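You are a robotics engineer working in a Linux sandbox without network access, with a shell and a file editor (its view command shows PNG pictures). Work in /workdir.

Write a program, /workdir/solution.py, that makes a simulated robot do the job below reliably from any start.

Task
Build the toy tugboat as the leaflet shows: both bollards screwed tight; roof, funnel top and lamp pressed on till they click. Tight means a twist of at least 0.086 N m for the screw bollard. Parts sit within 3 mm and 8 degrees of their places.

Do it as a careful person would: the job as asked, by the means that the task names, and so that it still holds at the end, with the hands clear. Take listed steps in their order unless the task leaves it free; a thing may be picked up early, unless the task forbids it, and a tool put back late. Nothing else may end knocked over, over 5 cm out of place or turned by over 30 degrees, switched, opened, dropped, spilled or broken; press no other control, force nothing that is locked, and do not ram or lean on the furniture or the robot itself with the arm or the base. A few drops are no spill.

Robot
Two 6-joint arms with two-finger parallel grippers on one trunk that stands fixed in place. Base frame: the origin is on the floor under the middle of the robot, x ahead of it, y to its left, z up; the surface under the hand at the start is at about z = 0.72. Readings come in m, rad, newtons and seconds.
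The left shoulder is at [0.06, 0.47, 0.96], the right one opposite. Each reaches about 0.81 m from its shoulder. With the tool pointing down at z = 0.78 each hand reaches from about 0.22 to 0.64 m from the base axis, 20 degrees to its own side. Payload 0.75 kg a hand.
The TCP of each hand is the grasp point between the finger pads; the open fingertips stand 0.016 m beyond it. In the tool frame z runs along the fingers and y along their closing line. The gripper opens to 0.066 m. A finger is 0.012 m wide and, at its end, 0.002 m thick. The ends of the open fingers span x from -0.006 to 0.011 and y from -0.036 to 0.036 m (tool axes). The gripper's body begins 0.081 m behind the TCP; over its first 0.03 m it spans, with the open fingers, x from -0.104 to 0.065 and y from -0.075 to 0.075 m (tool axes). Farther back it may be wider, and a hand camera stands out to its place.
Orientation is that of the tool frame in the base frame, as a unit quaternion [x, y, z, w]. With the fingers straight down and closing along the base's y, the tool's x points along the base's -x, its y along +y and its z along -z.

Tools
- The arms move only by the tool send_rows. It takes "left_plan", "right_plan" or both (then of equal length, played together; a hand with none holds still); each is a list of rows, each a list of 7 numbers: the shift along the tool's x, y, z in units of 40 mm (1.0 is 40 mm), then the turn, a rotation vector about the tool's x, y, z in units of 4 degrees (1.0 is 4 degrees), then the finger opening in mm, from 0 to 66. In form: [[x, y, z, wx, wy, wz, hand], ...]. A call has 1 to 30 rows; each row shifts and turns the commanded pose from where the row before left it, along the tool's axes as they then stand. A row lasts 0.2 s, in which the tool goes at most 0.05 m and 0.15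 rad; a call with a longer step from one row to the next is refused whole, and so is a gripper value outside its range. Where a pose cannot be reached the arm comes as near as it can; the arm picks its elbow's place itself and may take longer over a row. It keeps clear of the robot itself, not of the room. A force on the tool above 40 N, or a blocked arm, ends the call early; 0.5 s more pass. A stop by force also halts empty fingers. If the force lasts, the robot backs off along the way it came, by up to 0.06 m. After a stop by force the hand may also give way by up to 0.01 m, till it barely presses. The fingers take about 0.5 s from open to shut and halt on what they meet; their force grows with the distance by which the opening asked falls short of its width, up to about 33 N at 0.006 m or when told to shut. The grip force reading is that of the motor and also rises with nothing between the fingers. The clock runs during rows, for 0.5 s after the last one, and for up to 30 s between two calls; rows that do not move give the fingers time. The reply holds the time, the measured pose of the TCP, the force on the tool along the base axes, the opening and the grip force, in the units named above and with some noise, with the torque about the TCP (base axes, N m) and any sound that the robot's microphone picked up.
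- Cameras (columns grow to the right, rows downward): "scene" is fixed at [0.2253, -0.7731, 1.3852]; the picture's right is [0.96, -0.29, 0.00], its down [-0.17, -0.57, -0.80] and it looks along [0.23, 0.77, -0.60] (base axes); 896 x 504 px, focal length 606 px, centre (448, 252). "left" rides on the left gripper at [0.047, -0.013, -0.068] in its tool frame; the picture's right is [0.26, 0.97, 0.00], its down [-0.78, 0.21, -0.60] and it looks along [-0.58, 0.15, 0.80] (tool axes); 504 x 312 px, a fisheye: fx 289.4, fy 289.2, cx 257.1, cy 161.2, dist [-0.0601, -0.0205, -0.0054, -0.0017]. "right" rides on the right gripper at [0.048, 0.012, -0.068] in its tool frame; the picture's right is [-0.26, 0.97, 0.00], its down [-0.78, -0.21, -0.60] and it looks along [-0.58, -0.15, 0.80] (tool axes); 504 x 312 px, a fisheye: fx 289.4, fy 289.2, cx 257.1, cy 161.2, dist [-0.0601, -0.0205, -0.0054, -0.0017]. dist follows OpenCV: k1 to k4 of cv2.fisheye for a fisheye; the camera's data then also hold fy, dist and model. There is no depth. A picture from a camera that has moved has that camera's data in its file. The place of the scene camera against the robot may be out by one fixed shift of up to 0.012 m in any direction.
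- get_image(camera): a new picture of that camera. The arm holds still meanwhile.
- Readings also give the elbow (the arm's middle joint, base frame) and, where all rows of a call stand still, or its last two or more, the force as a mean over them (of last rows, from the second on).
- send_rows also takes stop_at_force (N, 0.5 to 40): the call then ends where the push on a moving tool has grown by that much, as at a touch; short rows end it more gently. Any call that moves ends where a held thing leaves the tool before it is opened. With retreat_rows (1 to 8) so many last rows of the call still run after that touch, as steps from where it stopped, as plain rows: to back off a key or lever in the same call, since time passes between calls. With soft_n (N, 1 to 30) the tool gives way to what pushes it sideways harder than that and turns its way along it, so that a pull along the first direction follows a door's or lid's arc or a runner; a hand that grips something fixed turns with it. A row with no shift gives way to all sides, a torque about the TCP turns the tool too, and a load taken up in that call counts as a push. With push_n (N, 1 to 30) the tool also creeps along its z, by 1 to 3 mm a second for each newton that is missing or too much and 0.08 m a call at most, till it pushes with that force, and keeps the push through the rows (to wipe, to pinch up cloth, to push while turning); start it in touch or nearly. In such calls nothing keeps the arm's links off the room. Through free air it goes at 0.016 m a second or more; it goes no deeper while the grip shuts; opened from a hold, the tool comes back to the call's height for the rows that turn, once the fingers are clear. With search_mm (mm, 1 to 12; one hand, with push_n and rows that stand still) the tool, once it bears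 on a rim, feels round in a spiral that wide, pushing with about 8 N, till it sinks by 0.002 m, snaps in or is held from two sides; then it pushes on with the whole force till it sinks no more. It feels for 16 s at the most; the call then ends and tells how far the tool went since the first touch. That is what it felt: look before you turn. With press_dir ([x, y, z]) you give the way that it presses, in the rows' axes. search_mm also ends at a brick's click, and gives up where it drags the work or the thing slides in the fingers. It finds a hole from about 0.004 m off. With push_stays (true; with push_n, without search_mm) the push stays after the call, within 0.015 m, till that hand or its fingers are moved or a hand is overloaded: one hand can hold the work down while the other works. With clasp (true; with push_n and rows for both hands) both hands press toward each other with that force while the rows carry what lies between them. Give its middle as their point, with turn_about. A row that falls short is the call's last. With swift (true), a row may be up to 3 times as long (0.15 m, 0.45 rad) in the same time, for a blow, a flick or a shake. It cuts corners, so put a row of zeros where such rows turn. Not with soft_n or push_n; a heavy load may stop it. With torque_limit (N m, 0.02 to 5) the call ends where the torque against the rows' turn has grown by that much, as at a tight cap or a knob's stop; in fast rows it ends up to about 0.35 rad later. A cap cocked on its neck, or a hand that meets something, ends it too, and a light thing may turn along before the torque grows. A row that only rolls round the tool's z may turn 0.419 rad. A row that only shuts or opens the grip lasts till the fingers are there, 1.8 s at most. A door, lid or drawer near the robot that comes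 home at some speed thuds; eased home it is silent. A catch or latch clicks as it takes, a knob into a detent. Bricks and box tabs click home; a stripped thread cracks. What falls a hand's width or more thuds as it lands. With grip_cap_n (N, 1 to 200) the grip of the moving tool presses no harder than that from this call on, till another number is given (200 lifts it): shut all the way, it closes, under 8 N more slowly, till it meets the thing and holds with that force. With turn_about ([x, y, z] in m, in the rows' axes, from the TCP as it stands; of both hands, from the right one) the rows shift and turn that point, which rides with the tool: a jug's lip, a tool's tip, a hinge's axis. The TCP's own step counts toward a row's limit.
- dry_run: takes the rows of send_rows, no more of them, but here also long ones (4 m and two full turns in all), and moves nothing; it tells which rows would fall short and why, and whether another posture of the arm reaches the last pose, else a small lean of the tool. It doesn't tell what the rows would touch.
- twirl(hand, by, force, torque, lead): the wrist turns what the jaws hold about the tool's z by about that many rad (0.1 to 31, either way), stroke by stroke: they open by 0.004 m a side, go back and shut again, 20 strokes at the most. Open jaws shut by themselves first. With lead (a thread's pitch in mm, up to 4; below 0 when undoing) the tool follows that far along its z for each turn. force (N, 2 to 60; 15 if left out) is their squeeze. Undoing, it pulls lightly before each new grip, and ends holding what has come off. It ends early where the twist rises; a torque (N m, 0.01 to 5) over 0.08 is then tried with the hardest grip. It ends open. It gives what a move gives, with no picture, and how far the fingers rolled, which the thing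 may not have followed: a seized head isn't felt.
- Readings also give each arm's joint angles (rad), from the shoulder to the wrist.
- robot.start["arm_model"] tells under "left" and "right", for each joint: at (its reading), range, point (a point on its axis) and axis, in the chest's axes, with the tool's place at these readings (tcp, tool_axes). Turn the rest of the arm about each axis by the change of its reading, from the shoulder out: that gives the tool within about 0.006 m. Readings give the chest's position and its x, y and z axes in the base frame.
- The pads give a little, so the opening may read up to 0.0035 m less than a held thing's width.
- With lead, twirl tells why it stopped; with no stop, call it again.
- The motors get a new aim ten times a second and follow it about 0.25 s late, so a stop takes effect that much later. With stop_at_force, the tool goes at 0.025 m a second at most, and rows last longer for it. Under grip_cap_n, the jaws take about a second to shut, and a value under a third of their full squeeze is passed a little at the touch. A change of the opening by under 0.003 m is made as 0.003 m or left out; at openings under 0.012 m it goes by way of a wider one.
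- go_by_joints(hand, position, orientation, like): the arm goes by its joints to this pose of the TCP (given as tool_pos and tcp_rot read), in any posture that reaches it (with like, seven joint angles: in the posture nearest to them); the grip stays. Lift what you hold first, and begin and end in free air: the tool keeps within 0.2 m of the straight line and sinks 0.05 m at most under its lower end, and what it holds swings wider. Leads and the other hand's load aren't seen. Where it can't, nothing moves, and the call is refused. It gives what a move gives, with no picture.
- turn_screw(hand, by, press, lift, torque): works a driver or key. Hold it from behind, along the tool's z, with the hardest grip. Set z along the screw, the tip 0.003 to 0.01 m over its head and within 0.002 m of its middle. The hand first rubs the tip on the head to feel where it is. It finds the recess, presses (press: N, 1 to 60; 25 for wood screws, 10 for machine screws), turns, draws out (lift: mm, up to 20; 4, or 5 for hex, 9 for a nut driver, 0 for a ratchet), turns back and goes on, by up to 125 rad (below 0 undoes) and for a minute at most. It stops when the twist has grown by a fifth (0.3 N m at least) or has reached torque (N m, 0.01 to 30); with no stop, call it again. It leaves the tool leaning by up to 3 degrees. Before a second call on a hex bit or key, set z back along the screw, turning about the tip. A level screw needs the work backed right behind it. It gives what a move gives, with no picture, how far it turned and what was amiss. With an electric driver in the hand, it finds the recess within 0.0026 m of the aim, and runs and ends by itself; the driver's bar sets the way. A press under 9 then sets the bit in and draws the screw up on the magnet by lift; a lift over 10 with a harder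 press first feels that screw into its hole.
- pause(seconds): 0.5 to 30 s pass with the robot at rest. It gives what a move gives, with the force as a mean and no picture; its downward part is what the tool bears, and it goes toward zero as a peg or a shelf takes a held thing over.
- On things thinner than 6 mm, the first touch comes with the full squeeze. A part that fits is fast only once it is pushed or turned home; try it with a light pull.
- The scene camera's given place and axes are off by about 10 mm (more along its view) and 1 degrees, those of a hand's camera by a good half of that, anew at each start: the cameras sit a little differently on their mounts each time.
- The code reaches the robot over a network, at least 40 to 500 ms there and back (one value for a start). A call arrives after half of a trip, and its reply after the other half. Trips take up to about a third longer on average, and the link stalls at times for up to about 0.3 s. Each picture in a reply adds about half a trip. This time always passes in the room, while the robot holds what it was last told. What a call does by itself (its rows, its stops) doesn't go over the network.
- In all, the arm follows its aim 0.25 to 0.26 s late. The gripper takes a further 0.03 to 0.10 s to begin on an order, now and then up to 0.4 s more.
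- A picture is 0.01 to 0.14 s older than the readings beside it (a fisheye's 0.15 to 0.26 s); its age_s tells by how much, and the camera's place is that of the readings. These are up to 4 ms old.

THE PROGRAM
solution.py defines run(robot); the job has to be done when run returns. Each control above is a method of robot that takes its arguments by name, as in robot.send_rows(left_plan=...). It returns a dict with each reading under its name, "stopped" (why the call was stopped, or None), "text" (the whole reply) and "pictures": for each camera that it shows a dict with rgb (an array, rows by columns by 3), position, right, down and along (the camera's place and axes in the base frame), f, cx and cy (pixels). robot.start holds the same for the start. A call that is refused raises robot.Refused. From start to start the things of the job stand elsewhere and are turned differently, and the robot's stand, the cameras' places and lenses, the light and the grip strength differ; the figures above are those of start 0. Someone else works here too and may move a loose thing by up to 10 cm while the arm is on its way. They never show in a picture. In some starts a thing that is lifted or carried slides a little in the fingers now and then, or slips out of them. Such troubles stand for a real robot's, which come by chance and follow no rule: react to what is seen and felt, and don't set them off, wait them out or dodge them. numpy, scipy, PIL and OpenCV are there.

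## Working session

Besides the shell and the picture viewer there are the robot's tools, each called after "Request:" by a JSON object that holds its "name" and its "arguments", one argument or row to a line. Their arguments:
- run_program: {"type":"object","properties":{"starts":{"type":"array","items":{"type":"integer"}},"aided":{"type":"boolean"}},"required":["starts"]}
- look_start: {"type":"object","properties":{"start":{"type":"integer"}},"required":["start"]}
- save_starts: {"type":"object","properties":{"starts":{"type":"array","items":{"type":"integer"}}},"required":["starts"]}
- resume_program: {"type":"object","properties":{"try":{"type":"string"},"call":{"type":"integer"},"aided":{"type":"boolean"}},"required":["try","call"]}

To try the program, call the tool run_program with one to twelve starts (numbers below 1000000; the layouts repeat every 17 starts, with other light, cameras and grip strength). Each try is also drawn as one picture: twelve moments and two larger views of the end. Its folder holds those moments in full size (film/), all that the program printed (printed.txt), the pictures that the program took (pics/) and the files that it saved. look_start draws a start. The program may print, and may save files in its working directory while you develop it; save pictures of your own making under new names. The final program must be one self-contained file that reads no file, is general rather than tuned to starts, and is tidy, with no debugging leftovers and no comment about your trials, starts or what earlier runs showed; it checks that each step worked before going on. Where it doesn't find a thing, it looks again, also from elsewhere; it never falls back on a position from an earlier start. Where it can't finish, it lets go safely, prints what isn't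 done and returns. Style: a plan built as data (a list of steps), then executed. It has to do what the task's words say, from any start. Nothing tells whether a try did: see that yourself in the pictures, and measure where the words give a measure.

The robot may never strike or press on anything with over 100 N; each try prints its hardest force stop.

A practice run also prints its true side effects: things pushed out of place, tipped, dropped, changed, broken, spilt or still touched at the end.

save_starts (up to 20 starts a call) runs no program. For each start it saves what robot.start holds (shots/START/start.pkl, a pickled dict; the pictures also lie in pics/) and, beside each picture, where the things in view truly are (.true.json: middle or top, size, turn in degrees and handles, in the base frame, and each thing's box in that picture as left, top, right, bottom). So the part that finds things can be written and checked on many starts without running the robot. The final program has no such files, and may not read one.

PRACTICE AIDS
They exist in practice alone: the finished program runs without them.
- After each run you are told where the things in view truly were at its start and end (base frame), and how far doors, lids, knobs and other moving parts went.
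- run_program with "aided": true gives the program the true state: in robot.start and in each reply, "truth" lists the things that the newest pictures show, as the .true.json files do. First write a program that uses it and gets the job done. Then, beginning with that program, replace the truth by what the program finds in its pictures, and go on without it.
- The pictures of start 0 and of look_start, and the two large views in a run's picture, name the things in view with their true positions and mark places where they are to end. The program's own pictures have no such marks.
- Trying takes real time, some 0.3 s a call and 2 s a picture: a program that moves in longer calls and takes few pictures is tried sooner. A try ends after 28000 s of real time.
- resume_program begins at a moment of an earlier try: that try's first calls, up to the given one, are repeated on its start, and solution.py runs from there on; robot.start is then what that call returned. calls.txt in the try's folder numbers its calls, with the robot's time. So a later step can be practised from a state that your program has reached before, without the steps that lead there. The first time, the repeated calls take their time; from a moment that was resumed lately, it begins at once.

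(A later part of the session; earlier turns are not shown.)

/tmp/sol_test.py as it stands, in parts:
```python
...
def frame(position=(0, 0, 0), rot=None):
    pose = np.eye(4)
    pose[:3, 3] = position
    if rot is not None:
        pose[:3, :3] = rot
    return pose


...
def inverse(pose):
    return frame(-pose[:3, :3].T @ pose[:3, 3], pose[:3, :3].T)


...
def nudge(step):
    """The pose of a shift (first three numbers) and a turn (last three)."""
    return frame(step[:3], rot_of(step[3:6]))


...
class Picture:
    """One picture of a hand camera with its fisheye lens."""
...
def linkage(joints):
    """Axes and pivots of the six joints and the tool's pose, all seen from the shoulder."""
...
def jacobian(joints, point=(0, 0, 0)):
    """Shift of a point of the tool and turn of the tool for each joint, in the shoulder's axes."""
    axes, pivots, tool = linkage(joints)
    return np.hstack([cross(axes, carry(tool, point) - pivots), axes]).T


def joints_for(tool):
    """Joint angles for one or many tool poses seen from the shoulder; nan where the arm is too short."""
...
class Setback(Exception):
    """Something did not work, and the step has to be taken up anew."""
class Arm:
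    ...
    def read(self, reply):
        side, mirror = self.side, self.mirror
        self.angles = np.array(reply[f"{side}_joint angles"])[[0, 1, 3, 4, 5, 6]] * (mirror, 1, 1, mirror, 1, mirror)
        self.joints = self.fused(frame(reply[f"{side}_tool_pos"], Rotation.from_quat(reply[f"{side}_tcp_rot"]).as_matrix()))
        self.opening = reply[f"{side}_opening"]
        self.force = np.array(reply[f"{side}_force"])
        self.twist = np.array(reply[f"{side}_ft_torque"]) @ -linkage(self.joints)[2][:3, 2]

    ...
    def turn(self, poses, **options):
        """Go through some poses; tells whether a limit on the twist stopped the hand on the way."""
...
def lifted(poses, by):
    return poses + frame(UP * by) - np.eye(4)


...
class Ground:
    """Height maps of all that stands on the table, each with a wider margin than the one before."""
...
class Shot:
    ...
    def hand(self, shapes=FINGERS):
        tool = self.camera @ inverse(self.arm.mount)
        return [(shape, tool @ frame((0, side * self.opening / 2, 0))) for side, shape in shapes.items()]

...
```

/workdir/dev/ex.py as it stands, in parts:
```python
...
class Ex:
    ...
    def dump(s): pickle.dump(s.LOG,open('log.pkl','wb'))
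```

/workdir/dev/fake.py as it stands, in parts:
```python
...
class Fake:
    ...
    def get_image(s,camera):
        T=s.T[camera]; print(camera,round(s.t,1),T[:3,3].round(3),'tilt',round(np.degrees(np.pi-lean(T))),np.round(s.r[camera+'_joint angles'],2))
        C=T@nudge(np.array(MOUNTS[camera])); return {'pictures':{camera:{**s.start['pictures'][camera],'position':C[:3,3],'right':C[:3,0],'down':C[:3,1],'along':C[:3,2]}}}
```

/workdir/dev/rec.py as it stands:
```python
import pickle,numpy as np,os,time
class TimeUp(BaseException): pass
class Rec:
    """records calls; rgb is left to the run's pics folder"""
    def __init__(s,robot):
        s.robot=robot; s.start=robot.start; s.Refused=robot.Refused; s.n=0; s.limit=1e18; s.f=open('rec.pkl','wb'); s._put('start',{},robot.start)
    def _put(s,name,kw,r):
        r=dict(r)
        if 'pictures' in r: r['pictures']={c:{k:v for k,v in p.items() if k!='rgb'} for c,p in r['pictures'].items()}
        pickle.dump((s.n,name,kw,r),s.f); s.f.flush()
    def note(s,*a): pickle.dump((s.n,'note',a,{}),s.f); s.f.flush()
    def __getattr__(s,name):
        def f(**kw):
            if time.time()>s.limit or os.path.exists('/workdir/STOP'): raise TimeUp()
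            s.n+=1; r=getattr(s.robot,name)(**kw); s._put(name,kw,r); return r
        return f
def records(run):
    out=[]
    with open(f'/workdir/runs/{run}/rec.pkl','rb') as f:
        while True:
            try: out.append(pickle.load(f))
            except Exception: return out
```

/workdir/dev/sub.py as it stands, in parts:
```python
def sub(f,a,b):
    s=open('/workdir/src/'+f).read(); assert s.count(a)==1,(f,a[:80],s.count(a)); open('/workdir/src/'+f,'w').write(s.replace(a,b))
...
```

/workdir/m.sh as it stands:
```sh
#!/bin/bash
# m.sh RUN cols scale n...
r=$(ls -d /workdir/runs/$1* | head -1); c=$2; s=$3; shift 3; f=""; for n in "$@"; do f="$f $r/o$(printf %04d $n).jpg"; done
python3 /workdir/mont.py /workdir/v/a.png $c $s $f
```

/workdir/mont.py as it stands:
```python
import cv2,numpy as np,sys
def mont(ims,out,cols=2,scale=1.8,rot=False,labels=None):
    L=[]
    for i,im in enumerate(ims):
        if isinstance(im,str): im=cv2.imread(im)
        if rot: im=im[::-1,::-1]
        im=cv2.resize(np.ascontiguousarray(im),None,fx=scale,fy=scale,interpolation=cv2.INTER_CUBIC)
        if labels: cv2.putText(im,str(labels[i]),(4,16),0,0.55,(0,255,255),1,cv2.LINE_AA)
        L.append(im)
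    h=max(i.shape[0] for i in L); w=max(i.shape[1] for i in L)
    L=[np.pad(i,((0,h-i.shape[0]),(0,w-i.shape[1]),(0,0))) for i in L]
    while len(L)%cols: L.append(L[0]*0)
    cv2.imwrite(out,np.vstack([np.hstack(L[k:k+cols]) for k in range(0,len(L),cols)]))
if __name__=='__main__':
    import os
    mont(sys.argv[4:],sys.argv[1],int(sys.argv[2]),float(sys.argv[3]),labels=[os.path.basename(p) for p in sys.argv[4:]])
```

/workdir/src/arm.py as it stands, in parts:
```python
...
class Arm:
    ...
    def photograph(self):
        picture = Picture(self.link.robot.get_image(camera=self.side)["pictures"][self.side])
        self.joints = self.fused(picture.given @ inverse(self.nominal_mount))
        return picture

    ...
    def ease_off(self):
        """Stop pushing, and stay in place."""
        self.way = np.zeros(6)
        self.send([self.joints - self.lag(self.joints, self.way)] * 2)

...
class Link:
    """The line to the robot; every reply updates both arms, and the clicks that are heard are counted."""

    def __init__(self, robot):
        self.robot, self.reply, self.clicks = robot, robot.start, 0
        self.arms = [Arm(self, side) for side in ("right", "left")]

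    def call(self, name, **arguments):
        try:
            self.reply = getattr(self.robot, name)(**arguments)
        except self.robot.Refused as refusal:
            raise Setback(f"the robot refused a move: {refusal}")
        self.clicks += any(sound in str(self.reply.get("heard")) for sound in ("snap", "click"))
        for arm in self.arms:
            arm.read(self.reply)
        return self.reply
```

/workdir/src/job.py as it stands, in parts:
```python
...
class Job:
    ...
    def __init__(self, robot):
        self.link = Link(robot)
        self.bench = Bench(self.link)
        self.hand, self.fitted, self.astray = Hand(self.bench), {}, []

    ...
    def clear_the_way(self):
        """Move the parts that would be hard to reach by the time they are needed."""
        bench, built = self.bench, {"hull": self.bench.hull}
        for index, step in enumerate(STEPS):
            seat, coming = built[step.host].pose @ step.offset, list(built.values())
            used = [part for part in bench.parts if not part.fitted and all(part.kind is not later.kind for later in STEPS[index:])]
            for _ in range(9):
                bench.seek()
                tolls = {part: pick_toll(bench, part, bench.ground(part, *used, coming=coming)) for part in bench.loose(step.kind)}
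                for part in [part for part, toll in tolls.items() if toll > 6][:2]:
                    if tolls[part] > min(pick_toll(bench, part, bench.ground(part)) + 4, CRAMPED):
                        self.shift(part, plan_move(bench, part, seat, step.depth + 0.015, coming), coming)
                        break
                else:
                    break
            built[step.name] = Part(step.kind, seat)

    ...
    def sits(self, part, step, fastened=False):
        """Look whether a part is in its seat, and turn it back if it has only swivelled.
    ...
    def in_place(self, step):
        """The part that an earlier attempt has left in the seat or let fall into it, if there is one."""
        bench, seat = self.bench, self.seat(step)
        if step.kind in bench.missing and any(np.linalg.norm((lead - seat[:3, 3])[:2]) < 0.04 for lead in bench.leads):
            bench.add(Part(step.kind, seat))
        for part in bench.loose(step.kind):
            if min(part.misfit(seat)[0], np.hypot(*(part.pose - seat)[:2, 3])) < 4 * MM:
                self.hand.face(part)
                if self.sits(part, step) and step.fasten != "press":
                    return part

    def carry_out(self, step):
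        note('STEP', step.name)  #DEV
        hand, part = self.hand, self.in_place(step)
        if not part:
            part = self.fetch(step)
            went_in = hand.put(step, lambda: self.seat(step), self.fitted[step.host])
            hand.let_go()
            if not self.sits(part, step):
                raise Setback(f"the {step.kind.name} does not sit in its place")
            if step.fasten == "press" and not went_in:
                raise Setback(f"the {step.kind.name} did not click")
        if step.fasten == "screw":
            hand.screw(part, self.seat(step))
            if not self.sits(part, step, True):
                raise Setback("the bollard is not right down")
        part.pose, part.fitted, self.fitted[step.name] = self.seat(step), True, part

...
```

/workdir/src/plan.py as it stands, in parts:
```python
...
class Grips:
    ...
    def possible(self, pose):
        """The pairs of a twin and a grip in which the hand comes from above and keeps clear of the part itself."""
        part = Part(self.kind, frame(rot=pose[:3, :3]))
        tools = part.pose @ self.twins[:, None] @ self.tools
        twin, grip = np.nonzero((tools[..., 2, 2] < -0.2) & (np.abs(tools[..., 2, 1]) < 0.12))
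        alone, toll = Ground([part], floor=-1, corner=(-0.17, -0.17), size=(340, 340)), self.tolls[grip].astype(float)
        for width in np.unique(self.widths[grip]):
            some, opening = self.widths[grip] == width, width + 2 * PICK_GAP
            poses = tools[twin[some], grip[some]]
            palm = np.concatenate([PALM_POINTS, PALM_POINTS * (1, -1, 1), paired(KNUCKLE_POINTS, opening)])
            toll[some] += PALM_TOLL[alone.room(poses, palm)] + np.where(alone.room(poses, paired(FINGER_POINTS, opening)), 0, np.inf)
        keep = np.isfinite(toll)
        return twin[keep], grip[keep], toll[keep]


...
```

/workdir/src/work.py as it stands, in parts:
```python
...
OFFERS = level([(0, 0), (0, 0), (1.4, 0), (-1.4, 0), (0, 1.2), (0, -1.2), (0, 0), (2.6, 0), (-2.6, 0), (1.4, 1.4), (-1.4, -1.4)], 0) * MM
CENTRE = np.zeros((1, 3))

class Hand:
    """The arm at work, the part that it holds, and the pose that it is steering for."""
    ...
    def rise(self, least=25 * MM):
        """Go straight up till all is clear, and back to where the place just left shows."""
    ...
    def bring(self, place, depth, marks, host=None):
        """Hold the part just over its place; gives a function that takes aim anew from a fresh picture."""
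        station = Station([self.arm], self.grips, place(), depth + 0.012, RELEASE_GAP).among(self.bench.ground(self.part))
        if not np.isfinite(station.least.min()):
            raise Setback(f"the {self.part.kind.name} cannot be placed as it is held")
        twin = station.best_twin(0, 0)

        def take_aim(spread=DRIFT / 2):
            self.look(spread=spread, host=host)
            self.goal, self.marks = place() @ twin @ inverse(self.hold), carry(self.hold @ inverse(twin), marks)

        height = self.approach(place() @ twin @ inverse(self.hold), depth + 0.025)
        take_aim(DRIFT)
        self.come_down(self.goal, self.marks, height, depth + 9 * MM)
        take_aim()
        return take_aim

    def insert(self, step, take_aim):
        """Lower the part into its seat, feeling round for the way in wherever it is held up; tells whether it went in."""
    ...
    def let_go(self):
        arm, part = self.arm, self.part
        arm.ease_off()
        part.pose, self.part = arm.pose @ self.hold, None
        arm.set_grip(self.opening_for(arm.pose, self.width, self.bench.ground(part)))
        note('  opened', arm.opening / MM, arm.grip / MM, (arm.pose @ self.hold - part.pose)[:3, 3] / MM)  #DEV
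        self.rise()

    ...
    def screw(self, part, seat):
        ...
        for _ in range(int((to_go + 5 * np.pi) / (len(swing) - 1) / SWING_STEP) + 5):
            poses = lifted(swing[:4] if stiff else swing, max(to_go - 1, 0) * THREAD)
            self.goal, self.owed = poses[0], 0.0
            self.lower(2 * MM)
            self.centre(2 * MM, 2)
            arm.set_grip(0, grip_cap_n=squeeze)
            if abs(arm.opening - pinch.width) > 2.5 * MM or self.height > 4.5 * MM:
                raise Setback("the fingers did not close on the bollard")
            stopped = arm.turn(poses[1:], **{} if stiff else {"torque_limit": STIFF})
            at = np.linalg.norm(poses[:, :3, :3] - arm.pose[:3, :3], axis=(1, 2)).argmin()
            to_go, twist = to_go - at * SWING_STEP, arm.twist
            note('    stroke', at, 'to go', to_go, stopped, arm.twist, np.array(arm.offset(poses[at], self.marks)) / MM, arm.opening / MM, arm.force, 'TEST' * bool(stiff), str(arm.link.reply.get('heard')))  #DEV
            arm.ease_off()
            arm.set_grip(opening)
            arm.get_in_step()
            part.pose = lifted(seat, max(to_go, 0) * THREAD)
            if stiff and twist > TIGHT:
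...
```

```bash
cd /workdir; cat > dev/t48.py <<'E'
"""truth of one kind over calls"""
from rec import *
import sys
run,name,lo,hi=sys.argv[1],sys.argv[2],int(sys.argv[3]),int(sys.argv[4])
for n,call,kw,r in records(run):
    if lo<=n<=hi and call!='note':
        t=[(np.round(np.array(x['centre'])*1000,1).tolist(),round(x['yaw']),round(x['tilt'],1)) for x in r.get('truth',[]) if name in x['name']]
        side=[k for k in kw if k.endswith('_plan')]; side=side[0][:-5] if side else kw.get('hand',kw.get('camera'))
        print(n,call,side,len(kw.get(f'{side}_plan',[])),kw.get(f'{side}_plan',[[0]*7])[-1][6], {k:v for k,v in kw.items() if k in('grip_cap_n','torque_limit')},np.round(np.array(r.get(f'{side}_tool_pos',[0]*3))*1000,1),r.get(f'{side}_opening'),r.get(f'{side}_force'),r.get('stopped') or '',r.get('heard') or '',t if call=='get_image' or '-a' in sys.argv else '')
E
cd dev; python3 t48.py 031_start11 ballast 108 144 | cut -c1-330; python3 t48.py 031_start10 bollard 180 217 | cut -c1-330; cd ..; ./m.sh 031_start11 3 1.3 114 116 125 129 133 136; ls runs/031_start11/o01*.jpg
```

```text
108 send_rows right 5 43.7 {} [295.2  71.4 750.6] 0.044 [-1.1, -1.5, 0.9]   
109 send_rows right 1 0.0 {'grip_cap_n': 200} [294.5  72.  750.6] 0.0272 [-2.3, -4.6, 0.5]   
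110 get_image right 0 0 {} [0 0 0] None None   [([298.0, 64.0, 738.0], -119, 0), ([578.0, 100.0, 738.0], 26, 0)]
111 send_rows right 4 0.0 {} [294.8  73.3 781. ] 0.0272 [0.3, 1.4, -3.0]   
112 go_by_joints right 0 0 {} [294.8  73.3 781.5] 0.0272 [-0.2, -0.4, -1.2]   
113 send_rows right 17 0.0 {} [509.4 -76.2 797.8] 0.0272 [-3.1, -2.9, -0.8]   
114 get_image right 0 0 {} [0 0 0] None None   [([510.0, -82.0, 784.0], 180, 1), ([578.0, 100.0, 738.0], 26, 0)]
115 send_rows right 8 0.0 {} [508.4 -77.2 780.9] 0.0272 [1.0, 1.3, -0.3]   
116 get_image right 0 0 {} [0 0 0] None None   [([508.0, -83.0, 767.0], 179, 2), ([578.0, 100.0, 738.0], 26, 0)]
117 send_rows right 5 0.0 {} [504.9 -78.2 775.2] 0.0272 [-1.5, -1.5, 1.5]   
118 send_rows right 5 0.0 {} [508.7 -76.4 776.2] 0.0272 [0.6, -0.1, 0.0]   
119 send_rows right 5 0.0 {} [509.  -75.4 771.2] 0.0272 [-0.5, 0.0, -0.6]   
120 send_rows right 5 0.0 {} [509.9 -75.1 770.4] 0.0272 [-0.9, 0.5, 2.5]   
121 send_rows right 5 0.0 {} [510.4 -74.7 770.4] 0.0272 [-1.5, -2.4, 2.5]   
122 send_rows right 2 0.0 {} [512.4 -73.3 777. ] 0.0272 [-4.8, -3.4, 0.4]   
123 send_rows right 1 44.2 {} [512.9 -72.8 777.1] 0.0442 [-0.8, -2.2, -0.6]   
124 send_rows right 6 44.2 {} [513.4 -72.3 804.5] 0.0442 [-0.4, -0.5, -1.8]   
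125 get_image right 0 0 {} [0 0 0] None None   [([510.0, -82.0, 761.0], 178, 15), ([578.0, 100.0, 738.0], 26, 0)]
126 go_by_joints right 0 0 {} [512.3 -72.6 805.1] 0.0442 [-1.8, -2.3, -0.1]   
127 send_rows right 15 44.2 {} [ 493.3 -122.   841.5] 0.0442 [2.6, 2.1, -1.0]   
128 send_rows right 1 66.0 {} [ 493.7 -122.2  841.6] 0.066 [3.7, 2.1, -1.6]   
129 get_image right 0 0 {} [0 0 0] None None   [([510.0, -82.0, 761.0], 178, 15), ([578.0, 100.0, 738.0], 26, 0)]
130 send_rows right 2 66.0 {} [ 494.1 -123.2  841.1] 0.066 [-0.5, -0.3, -0.7]   
131 go_by_joints right 0 0 {} [ 493.6 -123.4  841. ] 0.066 [-0.2, -0.7, -0.2]   
132 send_rows right 4 66.0 {} [ 496.4 -124.9  839. ] 0.066 [-2.2, -0.9, 0.8]   
133 get_image right 0 0 {} [0 0 0] None None   [([510.0, -82.0, 761.0], 178, 15), ([578.0, 100.0, 738.0], 26, 0)]
134 go_by_joints right 0 0 {} [ 496.2 -125.6  839. ] 0.066 [0.3, 0.8, -0.7]   
135 send_rows right 10 66.0 {} [ 530.2 -119.9  834.3] 0.066 [-5.0, -2.4, -0.2]   
136 get_image right 0 0 {} [0 0 0] None None   [([510.0, -82.0, 761.0], 178, 15), ([578.0, 100.0, 738.0], 26, 0)]
137 send_rows right 2 66.0 {} [ 531.3 -119.7  834.5] 0.066 [3.0, 1.8, -0.5]   
138 go_by_joints right 0 0 {} [ 531.1 -119.9  834.5] 0.066 [-2.6, -1.8, -0.2]   
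139 send_rows right 4 66.0 {} [ 532.  -119.9  834.9] 0.066 [-5.4, -2.8, 0.6]   
140 get_image right 0 0 {} [0 0 0] None None   [([510.0, -82.0, 761.0], 178, 15), ([578.0, 100.0, 738.0], 26, 0)]
141 go_by_joints right 0 0 {} [ 532.8 -120.2  835.4] 0.066 [1.7, 0.1, -0.3]   
142 send_rows right 14 66.0 {} [487.6 -98.4 846.7] 0.066 [3.9, 1.5, -0.6]   
143 get_image right 0 0 {} [0 0 0] None None   [([510.0, -82.0, 761.0], 178, 15), ([578.0, 100.0, 738.0], 26, 0)]
144 send_rows right 2 66.0 {} [487.2 -98.6 846.8] 0.066 [-1.1, 0.3, -1.1]   
180 send_rows left 5 0.0 {} [512.9  75.1 809.8] 0.0242 [-1.5, 2.0, 6.6]   
181 send_rows left 2 0.0 {} [512.4  75.3 811. ] 0.0242 [0.6, -0.4, 0.4]   
182 send_rows left 1 41.2 {} [512.8  74.9 810.9] 0.0413 [0.7, -1.8, 0.1]   
183 send_rows left 6 41.2 {} [513.   74.5 837.2] 0.0413 [0.0, -1.3, -2.2]   
184 get_image left 0 0 {} [0 0 0] None None   [([511.0, 82.0, 795.0], -63, 0)]
185 go_by_joints left 0 0 {} [513.3  74.5 838.4] 0.0413 [0.5, -0.8, 0.4]   
186 send_rows left 18 35.1 {} [511.   76.6 833.1] 0.0351 [0.9, -1.9, 1.0]   
187 get_image left 0 0 {} [0 0 0] None None   [([511.0, 82.0, 795.0], -63, 0)]
188 send_rows left 5 35.1 {} [510.5  76.5 828. ] 0.0351 [-1.6, 1.5, 0.5]   
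189 send_rows left 5 35.1 {} [509.1  76.7 811.5] 0.0351 [3.3, -2.7, 0.0]   
190 send_rows left 5 35.1 {} [509.5  76.1 811.5] 0.0351 [0.2, 0.7, -0.6]   
191 send_rows left 5 35.1 {} [510.8  76.3 808.8] 0.0351 [4.1, -3.8, 0.0]   
192 send_rows left 1 0.0 {'grip_cap_n': 20} [510.1  77.1 808. ] 0.0242 [-0.3, -0.8, 0.3]   
193 send_rows left 22 0.0 {'torque_limit': 0.13} [509.4  77.5 808.3] 0.0242 [-5.0, 3.7, 0.0]   
194 send_rows left 2 0.0 {} [510.3  77.1 809.3] 0.0242 [1.2, -0.6, -0.9]   
195 send_rows left 1 35.1 {} [511.2  76.4 808.2] 0.0355 [5.0, -4.1, -0.4]   
196 go_by_joints left 0 0 {} [511.2  76.5 808.3] 0.0355 [0.6, -0.8, -1.1]   
197 send_rows left 24 35.1 {} [511.6  75.  816.4] 0.0351 [-3.9, 4.4, -0.1]   
198 send_rows left 1 0.0 {'grip_cap_n': 20} [511.9  74.7 816.3] 0.0 [-4.1, 4.8, 0.5]   
199 send_rows left 2 0.0 {} [512.3  73.9 816. ] 0.0 [-0.5, -0.2, -0.8]   
200 send_rows left 1 6.0 {} [512.3  73.2 816. ] 0.0059 [3.2, -2.6, 0.4]   
201 send_rows left 6 6.0 {} [512.8  71.  845.6] 0.0059 [3.7, -3.2, -0.8]   
202 go_by_joints left 0 0 {} [513.1  70.2 845.7] 0.0059 [3.6, -3.6, 0.2]   
203 send_rows left 7 5.8999999999999995 {} [478.9  49.3 869.2] 0.0059 [4.4, -4.6, -0.3]   
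204 send_rows left 1 66.0 {} [478.5  49.5 869.5] 0.0659 [1.7, -2.5, -1.3]   
205 get_image left 0 0 {} [0 0 0] None None   [([551.0, 73.0, 788.0], -132, 180)]
206 go_by_joints left 0 0 {} [478.   49.  869.8] 0.0659 [-0.1, 0.8, -0.9]   
207 send_rows left 13 66.0 {} [470.4  89.3 855.3] 0.0659 [2.4, -2.6, -1.2]   
208 get_image left 0 0 {} [0 0 0] None None   [([551.0, 73.0, 788.0], -132, 180)]
209 go_by_joints left 0 0 {} [470.8  89.  856. ] 0.0659 [0.5, -1.2, 0.1]   
210 send_rows left 8 66.0 {} [448.  117.2 926. ] 0.0659 [0.5, -0.4, -1.0]   
211 get_image left 0 0 {} [0 0 0] None None   [([551.0, 73.0, 788.0], -132, 180)]
212 go_by_joints left 0 0 {} [449.3 116.5 927.1] 0.0659 [2.1, -2.0, 0.4]   
213 send_rows left 20 66.0 {} [546.6 146.  869.4] 0.0659 [-6.0, 2.1, 0.2]   
214 get_image left 0 0 {} [0 0 0] None None   [([551.0, 73.0, 788.0], -132, 180)]
215 go_by_joints left 0 0 {} [547.3 145.9 870.5] 0.0659 [-1.4, 0.9, 0.4]   
216 send_rows left 12 66.0 {} [479.6  47.8 881. ] 0.0659 [4.0, -5.4, 0.2]   
217 get_image left 0 0 {} [0 0 0] None None   [([551.0, 73.0, 788.0], -132, 180)]
runs/031_start11/o0100.jpg
runs/031_start11/o0105.jpg
runs/031_start11/o0110.jpg
runs/031_start11/o0114.jpg
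runs/031_start11/o0116.jpg
runs/031_start11/o0125.jpg
runs/031_start11/o0129.jpg
runs/031_start11/o0133.jpg
runs/031_start11/o0136.jpg
runs/031_start11/o0140.jpg
runs/031_start11/o0143.jpg
runs/031_start11/o0149.jpg
runs/031_start11/o0156.jpg
runs/031_start11/o0160.jpg
runs/031_start11/o0162.jpg
runs/031_start11/o0169.jpg
runs/031_start11/o0174.jpg
runs/031_start11/o0179.jpg
runs/031_start11/o0183.jpg
runs/031_start11/o0185.jpg
runs/031_start11/o0198.jpg
```

View /workdir/v/a.png

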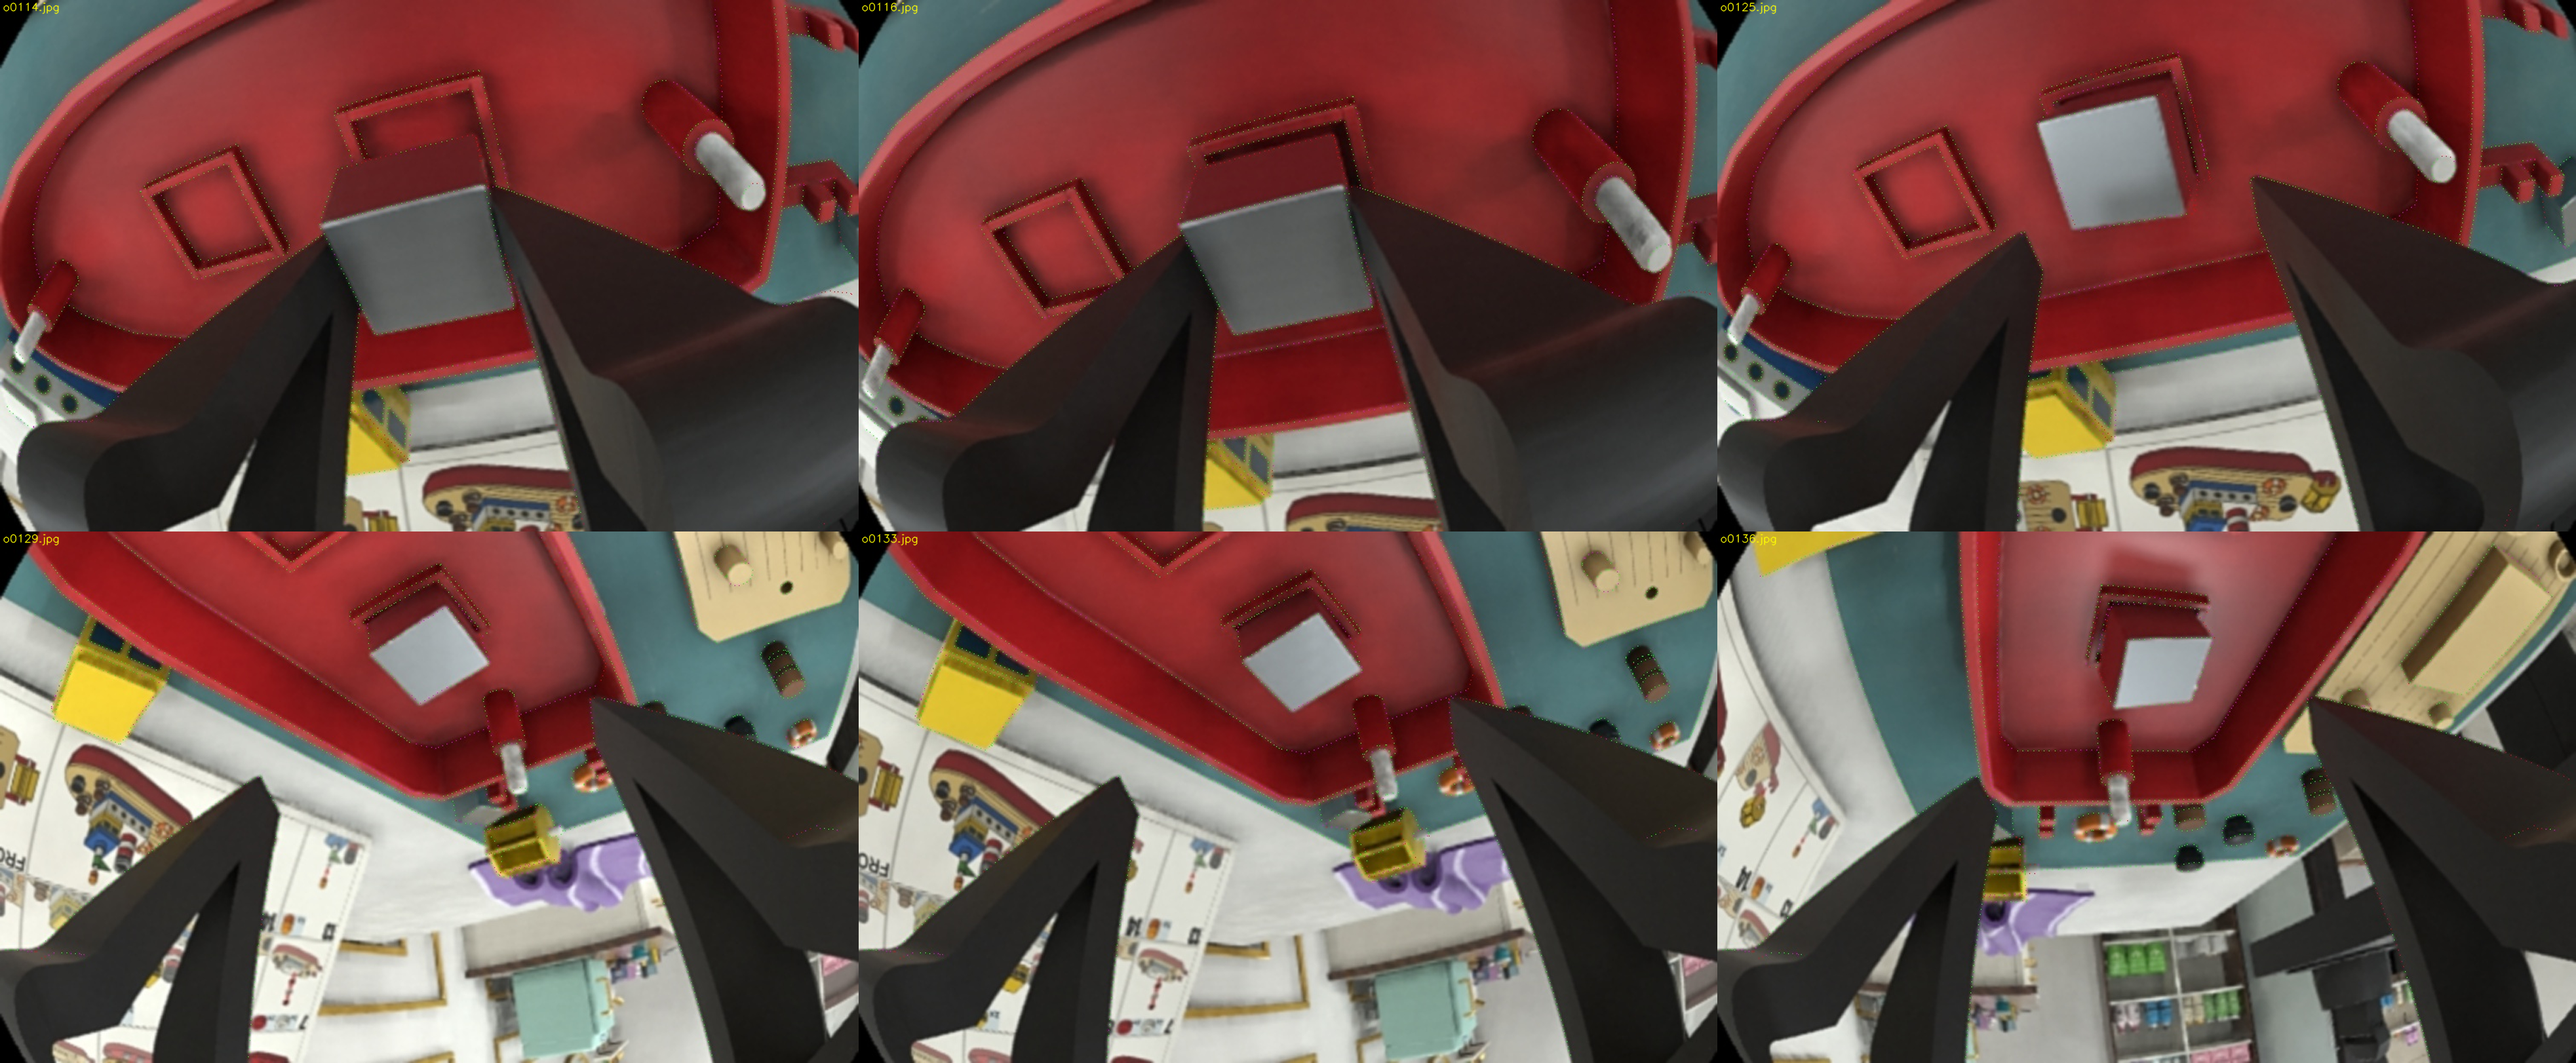

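```bash
cd /workdir/dev; cat > t49.py <<'E'
"""joints minus aim per call, from dead reckoning"""
from harness import *
from rec import records
def track(run):
    R=records(run); class_=type('L',(),{})(); class_.reply=R[0][3]
    arms={s:Arm(class_,s) for s in('right','left')}; cmd={s:None for s in arms}; out=[]
    for n,call,kw,r in R[1:]:
        if call in('note','get_image'): continue
        before={s:a.joints.copy() for s,a in arms.items()}
        for a in arms.values(): a.read(r)
        if call=='go_by_joints':
            s=kw['hand']; cmd[s]=inverse(arms[s].shoulder)@frame(kw['position'],Rotation.from_quat(kw['orientation']).as_matrix()); rows=None
        else:
            s=[k for k in kw if k.endswith('_plan')][0][:-5]; rows=np.array(kw[s+'_plan'])
            if cmd[s] is not None:
                for row in rows: cmd[s]=cmd[s]@nudge(row[:6]*ROW_UNITS)
        if r['stopped']: cmd[s]=None
        if cmd[s] is not None: out.append(dict(n=n,side=s,call=call,rows=rows,q=arms[s].joints.copy(),dq=arms[s].joints-before[s],aim=joints_for(cmd[s]),F=arms[s].force,arm=arms[s],kw=kw,
            dp=(linkage(arms[s].joints)[2]-linkage(before[s])[2])[:3,3]))
    return out
if __name__=='__main__':
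    run,lo,hi=sys.argv[1],int(sys.argv[2]),int(sys.argv[3])
    for e in track(run):
        if lo<=e['n']<=hi:
            a=e['arm']; print(e['n'],e['side'][0],0 if e['rows'] is None else len(e['rows']),'q',e['q'][:3].round(2),'dq',(e['dq']*1e3).round(0),'lag',((e['q']-e['aim'])*1e3).round(1),'band',(a.lag(e['q'],np.ones(6))[:3]*1e3).round(0),(a.lag(e['q'],-np.ones(6))[:3]*1e3).round(0),'dp',(e['dp']*1e3).round(1))
E
python3 t49.py 031_start11 100 128; echo; python3 t49.py 031_start10 183 198
```

```text
101 l 0 q [-1.02  0.68  1.51] dq [-0. -1.  1. -2. -3. -1.] lag [ 0.5 21.1  7.1 -0.1 -1.2 -2.2] band [-5.  6.  1.] [ 5. 33. 23.] dp [-0.1 -0.6  0.3]
102 l 17 q [ 0.   -0.27  2.06] dq [1023. -955.  550.    7.  357.  513.] lag [-3.  15.2 -1.2 -4.2  2.6  1.3] band [-5.  3.  1.] [ 5. 14. 23.] dp [ 26.4 402.2 220.4]
103 r 0 q [-0.01 -0.28  2.07] dq [-0. -0.  0. -0.  0. -0.] lag [ 0.4 12.4  7.6 -1.  -0.1 -0.7] band [-5.  3.  1.] [ 5. 14. 23.] dp [-0.1 -0.  -0. ]
104 r 22 q [1.17 0.97 0.94] dq [ 1177.  1252. -1126.   -31.  -248.   104.] lag [-4.2  3.6 31.7  0.4 -4.9 -2.8] band [-5.  7.  1.] [ 5. 39. 23.] dp [ -33.5  543.1 -219.8]
106 r 6 q [1.17 1.01 0.92] dq [  0.  43. -20.   5.  -7.  -9.] lag [-3.4 10.9  3.4 -2.6  5.3  4.1] band [-5.  8.  1.] [ 5. 39. 23.] dp [ -1.1  -0.4 -19.3]
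107 r 5 q [1.17 1.03 0.92] dq [ -0.  19.   1.   2. -27.   2.] lag [-3.9 14.   4.4  1.7  2.7 -0.3] band [-5.  8.  1.] [ 5. 40. 23.] dp [  0.3   1.1 -11.1]
108 r 5 q [1.17 1.04 0.92] dq [ 1.  1. -0. -8. -1.  2.] lag [-2.9 15.3  4.2 -4.8  8.4  2.4] band [-5.  8.  1.] [ 5. 40. 23.] dp [ 0.7 -0.2 -0.6]
109 r 1 q [1.17 1.04 0.91] dq [ 0.  3. -6.  5.  5. -3.] lag [-2.8 18.2 -1.9 -0.1 13.4 -1. ] band [-5.  8.  1.] [ 5. 40. 23.] dp [-0.7  0.6 -0. ]
111 r 4 q [1.17 0.99 0.9 ] dq [  1. -44. -19.  -2.  65.   1.] lag [-2.  52.4  4.6 -1.9  6.4  0.1] band [-5.  8.  1.] [ 5. 39. 23.] dp [ 0.3  1.3 30.4]
112 r 0 q [1.17 0.99 0.9 ] dq [-0. -1.  0.  0.  1. -0.] lag [-0.1 26.3 10.4 -0.7  0.  -0.3] band [-5.  8.  1.] [ 5. 39. 23.] dp [0.  0.  0.5]
113 r 17 q [0.74 1.03 0.76] dq [-430.   37. -131.  -42.  125.  644.] lag [ 1.9 14.1 14.7  3.4  2.  -7.4] band [-5.  8.  1.] [ 5. 40. 23.] dp [ 214.6 -149.5   16.3]
115 r 8 q [0.74 1.06 0.77] dq [  2.  26.   7.  -7. -24.   8.] lag [-1.9 18.8 -4.8 -2.8  8.4 -0.4] band [-5.  8.  1.] [ 5. 40. 23.] dp [ -1.   -1.  -16.9]
117 r 5 q [0.74 1.06 0.79] dq [ 0.  0. 18.  7. -9. -7.] lag [-1.5 19.2 13.3  0.8  1.1 -0.8] band [-5.  8.  1.] [ 5. 40. 23.] dp [-3.5 -1.  -5.7]
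118 r 5 q [0.75 1.06 0.79] dq [  0.  -0.  -2.  -8. -17.   7.] lag [-1.2 19.1 11.5 -1.8 -1.   1.1] band [-5.  8.  1.] [ 5. 40. 23.] dp [3.8 1.8 1. ]
119 r 5 q [0.75 1.07 0.78] dq [-0. 13. -8.  3. -5. -2.] lag [-1.2 23.1  3.4  1.7  3.1 -1.9] band [-5.  8.  1.] [ 5. 40. 23.] dp [ 0.3  1.  -5. ]
120 r 5 q [0.75 1.07 0.77] dq [ 0.  4. -6. -3.  0. -1.] lag [-1.  21.2 -2.6  1.   8.  -4.8] band [-5.  8.  1.] [ 5. 40. 23.] dp [ 0.9  0.3 -0.8]
121 r 5 q [0.75 1.07 0.77] dq [-0.  1. -1.  0. -2.  6.] lag [-1.2 19.3 -3.8  1.4  5.3 -1.1] band [-5.  8.  1.] [ 5. 40. 23.] dp [ 0.5  0.4 -0. ]
122 r 2 q [0.74 1.07 0.75] dq [ -0.  -1. -21.  -0.  18.   1.] lag [ -0.3  29.5 -12.5  -1.7  19.3   1.9] band [-5.  8.  1.] [ 5. 40. 23.] dp [2.  1.4 6.6]
123 r 1 q [0.75 1.07 0.75] dq [ 0.  1. -2. -1. -2. -1.] lag [  0.   30.3 -14.2  -2.6  17.3   1.1] band [-5.  8.  1.] [ 5. 40. 23.] dp [0.5 0.5 0.1]
124 r 6 q [0.74 1.03 0.74] dq [ -0. -41. -12.   3.  48. -10.] lag [-0.3 41.  21.3  0.  -4.1 -1.5] band [-5.  8.  1.] [ 5. 40. 23.] dp [ 0.5  0.5 27.4]
126 r 0 q [0.75 1.03 0.74] dq [ 0. -1. -1.  2.  7. -0.] lag [ 0.5 30.2  6.   1.2  8.5  0.8] band [-5.  8.  1.] [ 5. 40. 23.] dp [-1.1 -0.3  0.6]
127 r 15 q [0.57 0.59 1.56] dq [ -171.  -446.   826.   607.  -679. -1827.] lag [ 5.7 32.6  6.3  1.7  2.2  0.4] band [-5.  6.  1.] [ 5. 32. 23.] dp [-19.  -49.4  36.4]
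128 r 1 q [0.57 0.59 1.56] dq [-0. -0.  0. -2. -2.  0.] lag [ 5.7 32.2  6.7 -0.4  0.1  0.7] band [-5.  6.  1.] [ 5. 32. 23.] dp [ 0.4 -0.2  0.1]

183 l 6 q [-0.74  1.01  0.67] dq [  0. -29. -30.  -3.  55.   1.] lag [-0.1 38.8 24.5  0.4 -7.6  3. ] band [-5.  8.  1.] [ 5. 40. 23.] dp [ 0.2 -0.4 26.3]
185 l 0 q [-0.74  1.01  0.67] dq [ 0. -2. -0.  0.  0. -1.] lag [ 0.5 25.1 10.2  2.5  1.9  0.7] band [-5.  8.  1.] [ 5. 40. 23.] dp [ 0.3 -0.   1.2]
186 l 18 q [-0.83  1.09  0.55] dq [  -83.    85.  -118.   252.   114. -1618.] lag [ 5.9 17.8 -1.  -5.7  2.5  8.7] band [-5.  8.  1.] [ 5. 41. 23.] dp [-2.3  2.1 -5.3]
188 l 5 q [-0.83  1.1   0.55] dq [-1.  7.  2. -0. -6. -5.] lag [ 4.7 16.9 -2.2 -3.8  7.2  6.2] band [-5.  8.  1.] [ 5. 41. 23.] dp [-0.5 -0.1 -5.1]
189 l 5 q [-0.83  1.12  0.56] dq [ -1.  21.  13.   0. -23.  -1.] lag [ 3.4 21.3 10.5 -0.5 -4.1  2.7] band [-5.  8.  1.] [ 5. 41. 23.] dp [ -1.4   0.2 -16.5]
190 l 5 q [-0.83  1.12  0.56] dq [  0.   1.  -3.  -2.  -1. -11.] lag [ 3.8 22.6  7.5 -6.6  2.  -0.4] band [-5.  8.  1.] [ 5. 41. 23.] dp [ 0.4 -0.6  0. ]
191 l 5 q [-0.83  1.12  0.58] dq [ -0.  -2.  15.   8. -18.   4.] lag [  3.3  20.4  22.5  -3.2 -11.5  -0.1] band [-5.  8.  1.] [ 5. 41. 23.] dp [ 1.3  0.2 -2.7]
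192 l 1 q [-0.83  1.12  0.58] dq [-0.  1.  2.  1.  3. -0.] lag [ 2.9 21.2 24.  -1.8 -8.2 -0.3] band [-5.  8.  1.] [ 5. 41. 23.] dp [-0.7  0.8 -0.8]
193 l 22 q [-0.65  1.09  0.62] dq [ 175.  -35.   43. -535.  -37. 3098.] lag [ -4.3   7.7  27.9   3.7 -11.1  -9.5] band [-5.  8.  1.] [ 5. 41. 23.] dp [-0.7  0.4  0.3]
194 l 2 q [-0.65  1.09  0.62] dq [ 0.  1. -6.  0.  1.  2.] lag [ 0.9 30.5  3.6  1.5  2.3  4.2] band [-5.  8.  1.] [ 5. 41. 23.] dp [ 0.9 -0.4  1. ]
195 l 1 q [-0.65  1.09  0.62] dq [ -0.  -0.   4.  -0. -11.  -0.] lag [ 0.8 30.2  8.   1.4 -8.3  3.8] band [-5.  8.  1.] [ 5. 41. 23.] dp [ 0.9 -0.7 -1.1]
196 l 0 q [-0.65  1.09  0.62] dq [ 0. -0.  0.  0.  0.  0.] lag [ 0.7 29.2  9.3  1.2  1.7  1.8] band [-5.  8.  1.] [ 5. 41. 23.] dp [0.  0.1 0.1]
197 l 24 q [-0.83  1.11  0.58] dq [ -174.    20.   -43.   530.    45. -3103.] lag [ 4.  11.8 18.3 -2.  -2.4  4.3] band [-5.  8.  1.] [ 5. 41. 23.] dp [ 0.4 -1.5  8.1]
198 l 1 q [-0.83  1.12  0.56] dq [ -0.  11. -21.   0.  14.  -3.] lag [ 3.8 22.7 -3.1 -1.8 11.3  1.4] band [-5.  8.  1.] [ 5. 41. 23.] dp [ 0.3 -0.3 -0.1]
```

```bash
cd /workdir/dev; cat > t50.py <<'E'
"""motion during ease_off and opening"""
from t49 import *
import glob
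rows=[]
for d in sorted(glob.glob('/workdir/runs/029_*')+glob.glob('/workdir/runs/031_*')+glob.glob('/workdir/runs/028_*')):
    run=os.path.basename(d)
    if not os.path.exists(d+'/rec.pkl'): continue
    T=track(run)
    for p,e,f in zip(T,T[1:],T[2:]):
        if e['rows'] is not None and len(e['rows'])==2 and np.abs(e['rows'][1,:6]).max()<1e-6 and f['rows'] is not None and len(f['rows'])==1 and f['rows'][0,6]>e['rows'][0,6] and p['rows'] is not None and len(p['rows']) in(4,5,14) and 'torque_limit' not in p['kw']:
            rows.append((run,e['n'],e['q'][2],len(p['rows']),*(e['dp']*1e3),*(f['dp']*1e3),p['F'][2],*((e['aim']-p['aim'])*1e3)[[1,2,4]],*(e['dq']*1e3)[[1,2,4]]))
pickle.dump(rows,open('ease.pkl','wb'))
A=np.array([r[2:] for r in rows],float)
for lo,hi in((0,.6),(.6,.8),(.8,1),(1,1.3),(1.3,3)):
    for k in(4,5,14):
        m=(A[:,0]>=lo)&(A[:,0]<hi)&(A[:,1]==k)
        if m.sum(): print(lo,hi,k,m.sum(),'dz',np.percentile(A[m,4],[5,50,90,100]),'side',np.percentile(np.hypot(A[m,2],A[m,3]),[50,90,100]),'open dz',np.percentile(A[m,7],[0,50,100]))
for r in rows:
    if r[6]>3.0: print(r[0],r[1],np.array(r[2:]))
E
python3 t50.py
```

```text
0 0.6 4 1 dz [-0.1 -0.1 -0.1 -0.1] side [0.31 0.31 0.31] open dz [-2.6 -2.6 -2.6]
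0 0.6 5 3 dz [-0. -0. -0. -0.] side [0.22 0.3  0.32] open dz [0.1 0.4 1.1]
0 0.6 14 1 dz [0.2 0.2 0.2 0.2] side [0.5 0.5 0.5] open dz [6.2 6.2 6.2]
0.6 0.8 4 5 dz [0.04 0.5  1.98 2.5 ] side [0.57 1.1  1.36] open dz [-3.1  0.   1.1]
0.6 0.8 5 98 dz [-0.3   0.2   1.96  6.6 ] side [0.25 0.81 2.42] open dz [-3.3   0.05  4.5 ]
0.6 0.8 14 16 dz [-0.05  0.25  2.1   4.  ] side [0.23 0.51 0.61] open dz [-3.7  0.1  3.1]
0.8 1 4 2 dz [0.32 0.5  0.66 0.7 ] side [0.27 0.41 0.45] open dz [0.  0.1 0.2]
0.8 1 5 47 dz [-0.1   0.2   0.78  2.4 ] side [0.2  0.76 1.51] open dz [-2.7  0.   1. ]
0.8 1 14 10 dz [-0.    0.15  0.41  1.4 ] side [0.18 0.47 0.71] open dz [-1.01 -0.05  0.9 ]
1 1.3 4 4 dz [-0.    0.05  0.38  0.5 ] side [0.31 0.49 0.5 ] open dz [0.   0.15 0.2 ]
1 1.3 5 33 dz [-0.24  0.2   0.38  0.7 ] side [0.14 0.49 0.58] open dz [-0.6   0.1   0.81]
1 1.3 14 8 dz [-0.13  0.05  0.3   0.3 ] side [0.1  0.47 1.1 ] open dz [-0.6  0.1  0.9]
1.3 3 4 4 dz [0.01 0.25 0.61 0.7 ] side [0.16 0.49 0.6 ] open dz [-0.8 -0.1  0.1]
1.3 3 5 31 dz [-0.1  0.2  0.4  0.6] side [0.14 0.5  0.99] open dz [-0.29  0.1   0.5 ]
1.3 3 14 2 dz [0.02 0.15 0.27 0.3 ] side [0.21 0.37 0.41] open dz [-0.1   0.05  0.2 ]
029_start13 604 [  0.67  14.     0.19   0.39   4.     0.9    1.2    0.3    3.5  -12.22 -10.14   5.38   8.49 -31.52  30.05]
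029_start15 571 [  0.68   5.    -0.     0.     5.31   2.     2.1    0.1    3.7  -11.56  -8.14   9.4   -2.2  -13.67  18.21]
029_start16 619 [  0.62   5.     0.7   -0.3    4.9   -0.19  -0.11   0.3    4.2  -11.11  -9.59   7.56   1.26 -19.13  18.46]
029_start7 608 [  0.72   5.     0.8   -0.2    3.     0.2   -1.2    0.2    6.9  -10.46 -13.32   0.65  -1.56  -6.84   7.19]
031_start10 1784 [  0.74   5.     0.3   -0.51   3.4    0.6   -0.3   -0.6    0.2   -9.    -6.4    4.43   0.58 -13.26  14.5 ]
031_start11 122 [  0.75   5.     1.99   1.39   6.6    0.5    0.51   0.1    2.5  -11.11 -11.97   3.63  -0.88 -20.74  17.58]
```

```bash
cd /workdir; cp -r src src_bak_031; cat dev/sub.py; cat > /tmp/e1.py <<'E'
import sys; sys.path.insert(0,'/workdir/dev')
from sub import *
sub('arm','''        """Stop pushing, and stay in place."""
        self.way = np.zeros(6)
''','''        """Stop pushing and stay in place, readier to sink than to rise."""
        self.way = -np.sign(jacobian(self.joints)[2]) * (0, 1, 1, 0, 0, 0)
''')
sub('arm','''        picture = Picture(self.link.robot.get_image(camera=self.side)["pictures"][self.side])
''','''        picture = Picture(self.link.ask("get_image", camera=self.side)["pictures"][self.side])
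''')
sub('arm','''    def call(self, name, **arguments):
        try:
            self.reply = getattr(self.robot, name)(**arguments)
        except self.robot.Refused as refusal:
            raise Setback(f"the robot refused a move: {refusal}")
        self.clicks += any(sound in str(self.reply.get("heard")) for sound in ("snap", "click"))
        for arm in self.arms:
''','''    def ask(self, name, **arguments):
        try:
            reply = getattr(self.robot, name)(**arguments)
        except self.robot.Refused as refusal:
            raise Setback(f"the robot refused a call: {refusal}")
        self.clicks += any(sound in str(reply.get("heard")) for sound in ("snap", "click"))
        return reply

    def call(self, name, **arguments):
        self.reply = self.ask(name, **arguments)
        for arm in self.arms:
''')
sub('arm','every reply updates both arms','every move updates both arms')
sub('plan','''(np.abs(tools[..., 2, 1]) < 0.12))
        alone, toll = Ground([part], floor=-1, corner=(-0.17, -0.17), size=(340, 340)), self.tolls[grip].astype(float)
''','''(np.abs(tools[..., 2, 1]) < 0.36))
        alone = Ground([part], floor=-1, corner=(-0.17, -0.17), size=(340, 340))
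        toll = self.tolls[grip] + 25 * np.maximum(np.abs(tools[twin, grip, 2, 1]) - 0.13, 0)
''')
sub('work','''            stopped = arm.turn(poses[1:], **''','''            poses = lifted(poses, min(self.height, 0))
            stopped = arm.turn(poses[1:], **''')
sub('work','''place(), depth + 0.012, RELEASE_GAP)''','''place(), depth + HOVER, RELEASE_GAP)''')
sub('work','''inverse(self.hold), depth + 0.025)''','''inverse(self.hold), depth + HOVER)''')
sub('work','''CENTRE = np.zeros((1, 3))''','''CENTRE, HOVER = np.zeros((1, 3)), 22 * MM''')
s=open('/workdir/src/job.py').read().replace('step.depth + 0.015','step.depth + HOVER + 4 * MM'); open('/workdir/src/job.py','w').write(s)
sub('job','''self.hand, self.fitted, self.astray = Hand(self.bench), {}, []''','''self.hand, self.fitted, self.caught, self.astray = Hand(self.bench), {}, set(), []''')
sub('job','''        """The part that an earlier attempt has left in the seat or let fall into it, if there is one."""''',
'''        """The part that an earlier attempt has left in the seat or let fall into it, if there is one.

        One that has clicked or caught its thread is not pulled at again, as the boat would come with it."""''')
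sub('job','''                if self.sits(part, step) and step.fasten != "press":
                    return part
''','''                if self.sits(part, step) and step.fasten != "press" or step in self.caught and part in bench.parts:
                    return part
        self.caught.discard(step)
''')
sub('job','''            hand.let_go()
            if not self.sits(part, step):''','''            if step.fasten == "press" and went_in:
                self.caught.add(step)
            hand.let_go()
            if not self.sits(part, step):''')
sub('job','''        if step.fasten == "screw":
            hand.screw''','''        if step.fasten == "screw":
            self.caught.add(step)
            hand.screw''')
E
python3 /tmp/e1.py; grep -n "get_image" -r runs/031_start8/calls.txt | head -2; python3 - <<'E'
import sys; sys.path.insert(0,'/workdir/dev')
from rec import *
R=records('031_start8'); print([r[3].keys() for r in R if r[1]=='get_image'][0])
E
```

```text
def sub(f,a,b):
    s=open('/workdir/src/'+f).read(); assert s.count(a)==1,(f,a[:80],s.count(a)); open('/workdir/src/'+f,'w').write(s.replace(a,b))
def between(f,a,b,new):
    """replace from the start of a up to the start of b"""
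    s=open('/workdir/src/'+f).read(); assert s.count(a)==1,(f,a,s.count(a)); i=s.index(a); j=s.index(b,i+1) if b else len(s); open('/workdir/src/'+f,'w').write(s[:i]+new+s[j:])
5:5 7.2 s get_image
9:9 10.9 s get_image
dict_keys(['stopped', 'text', 'taken', 'truth', 'pictures'])Traceback (most recent call last):
  File "/tmp/e1.py", line 3, in <module>
    sub('arm','''        """Stop pushing, and stay in place."""
    ~~~^^^^^^^^^^^^^^^^^^^^^^^^^^^^^^^^^^^^^^^^^^^^^^^^^^^^^^^^
            self.way = np.zeros(6)
            ^^^^^^^^^^^^^^^^^^^^^^
    ''','''        """Stop pushing and stay in place, readier to sink than to rise."""
    ^^^^^^^^^^^^^^^^^^^^^^^^^^^^^^^^^^^^^^^^^^^^^^^^^^^^^^^^^^^^^^^^^^^^^^^^^^^^^^^^^^
            self.way = -np.sign(jacobian(self.joints)[2]) * (0, 1, 1, 0, 0, 0)
            ^^^^^^^^^^^^^^^^^^^^^^^^^^^^^^^^^^^^^^^^^^^^^^^^^^^^^^^^^^^^^^^^^^
    ''')
    ^^^^
  File "/workdir/dev/sub.py", line 2, in sub
    s=open('/workdir/src/'+f).read(); assert s.count(a)==1,(f,a[:80],s.count(a)); open('/workdir/src/'+f,'w').write(s.replace(a,b))
      ~~~~^^^^^^^^^^^^^^^^^^^
FileNotFoundError: [Errno 2] No such file or directory: '/workdir/src/arm'
```

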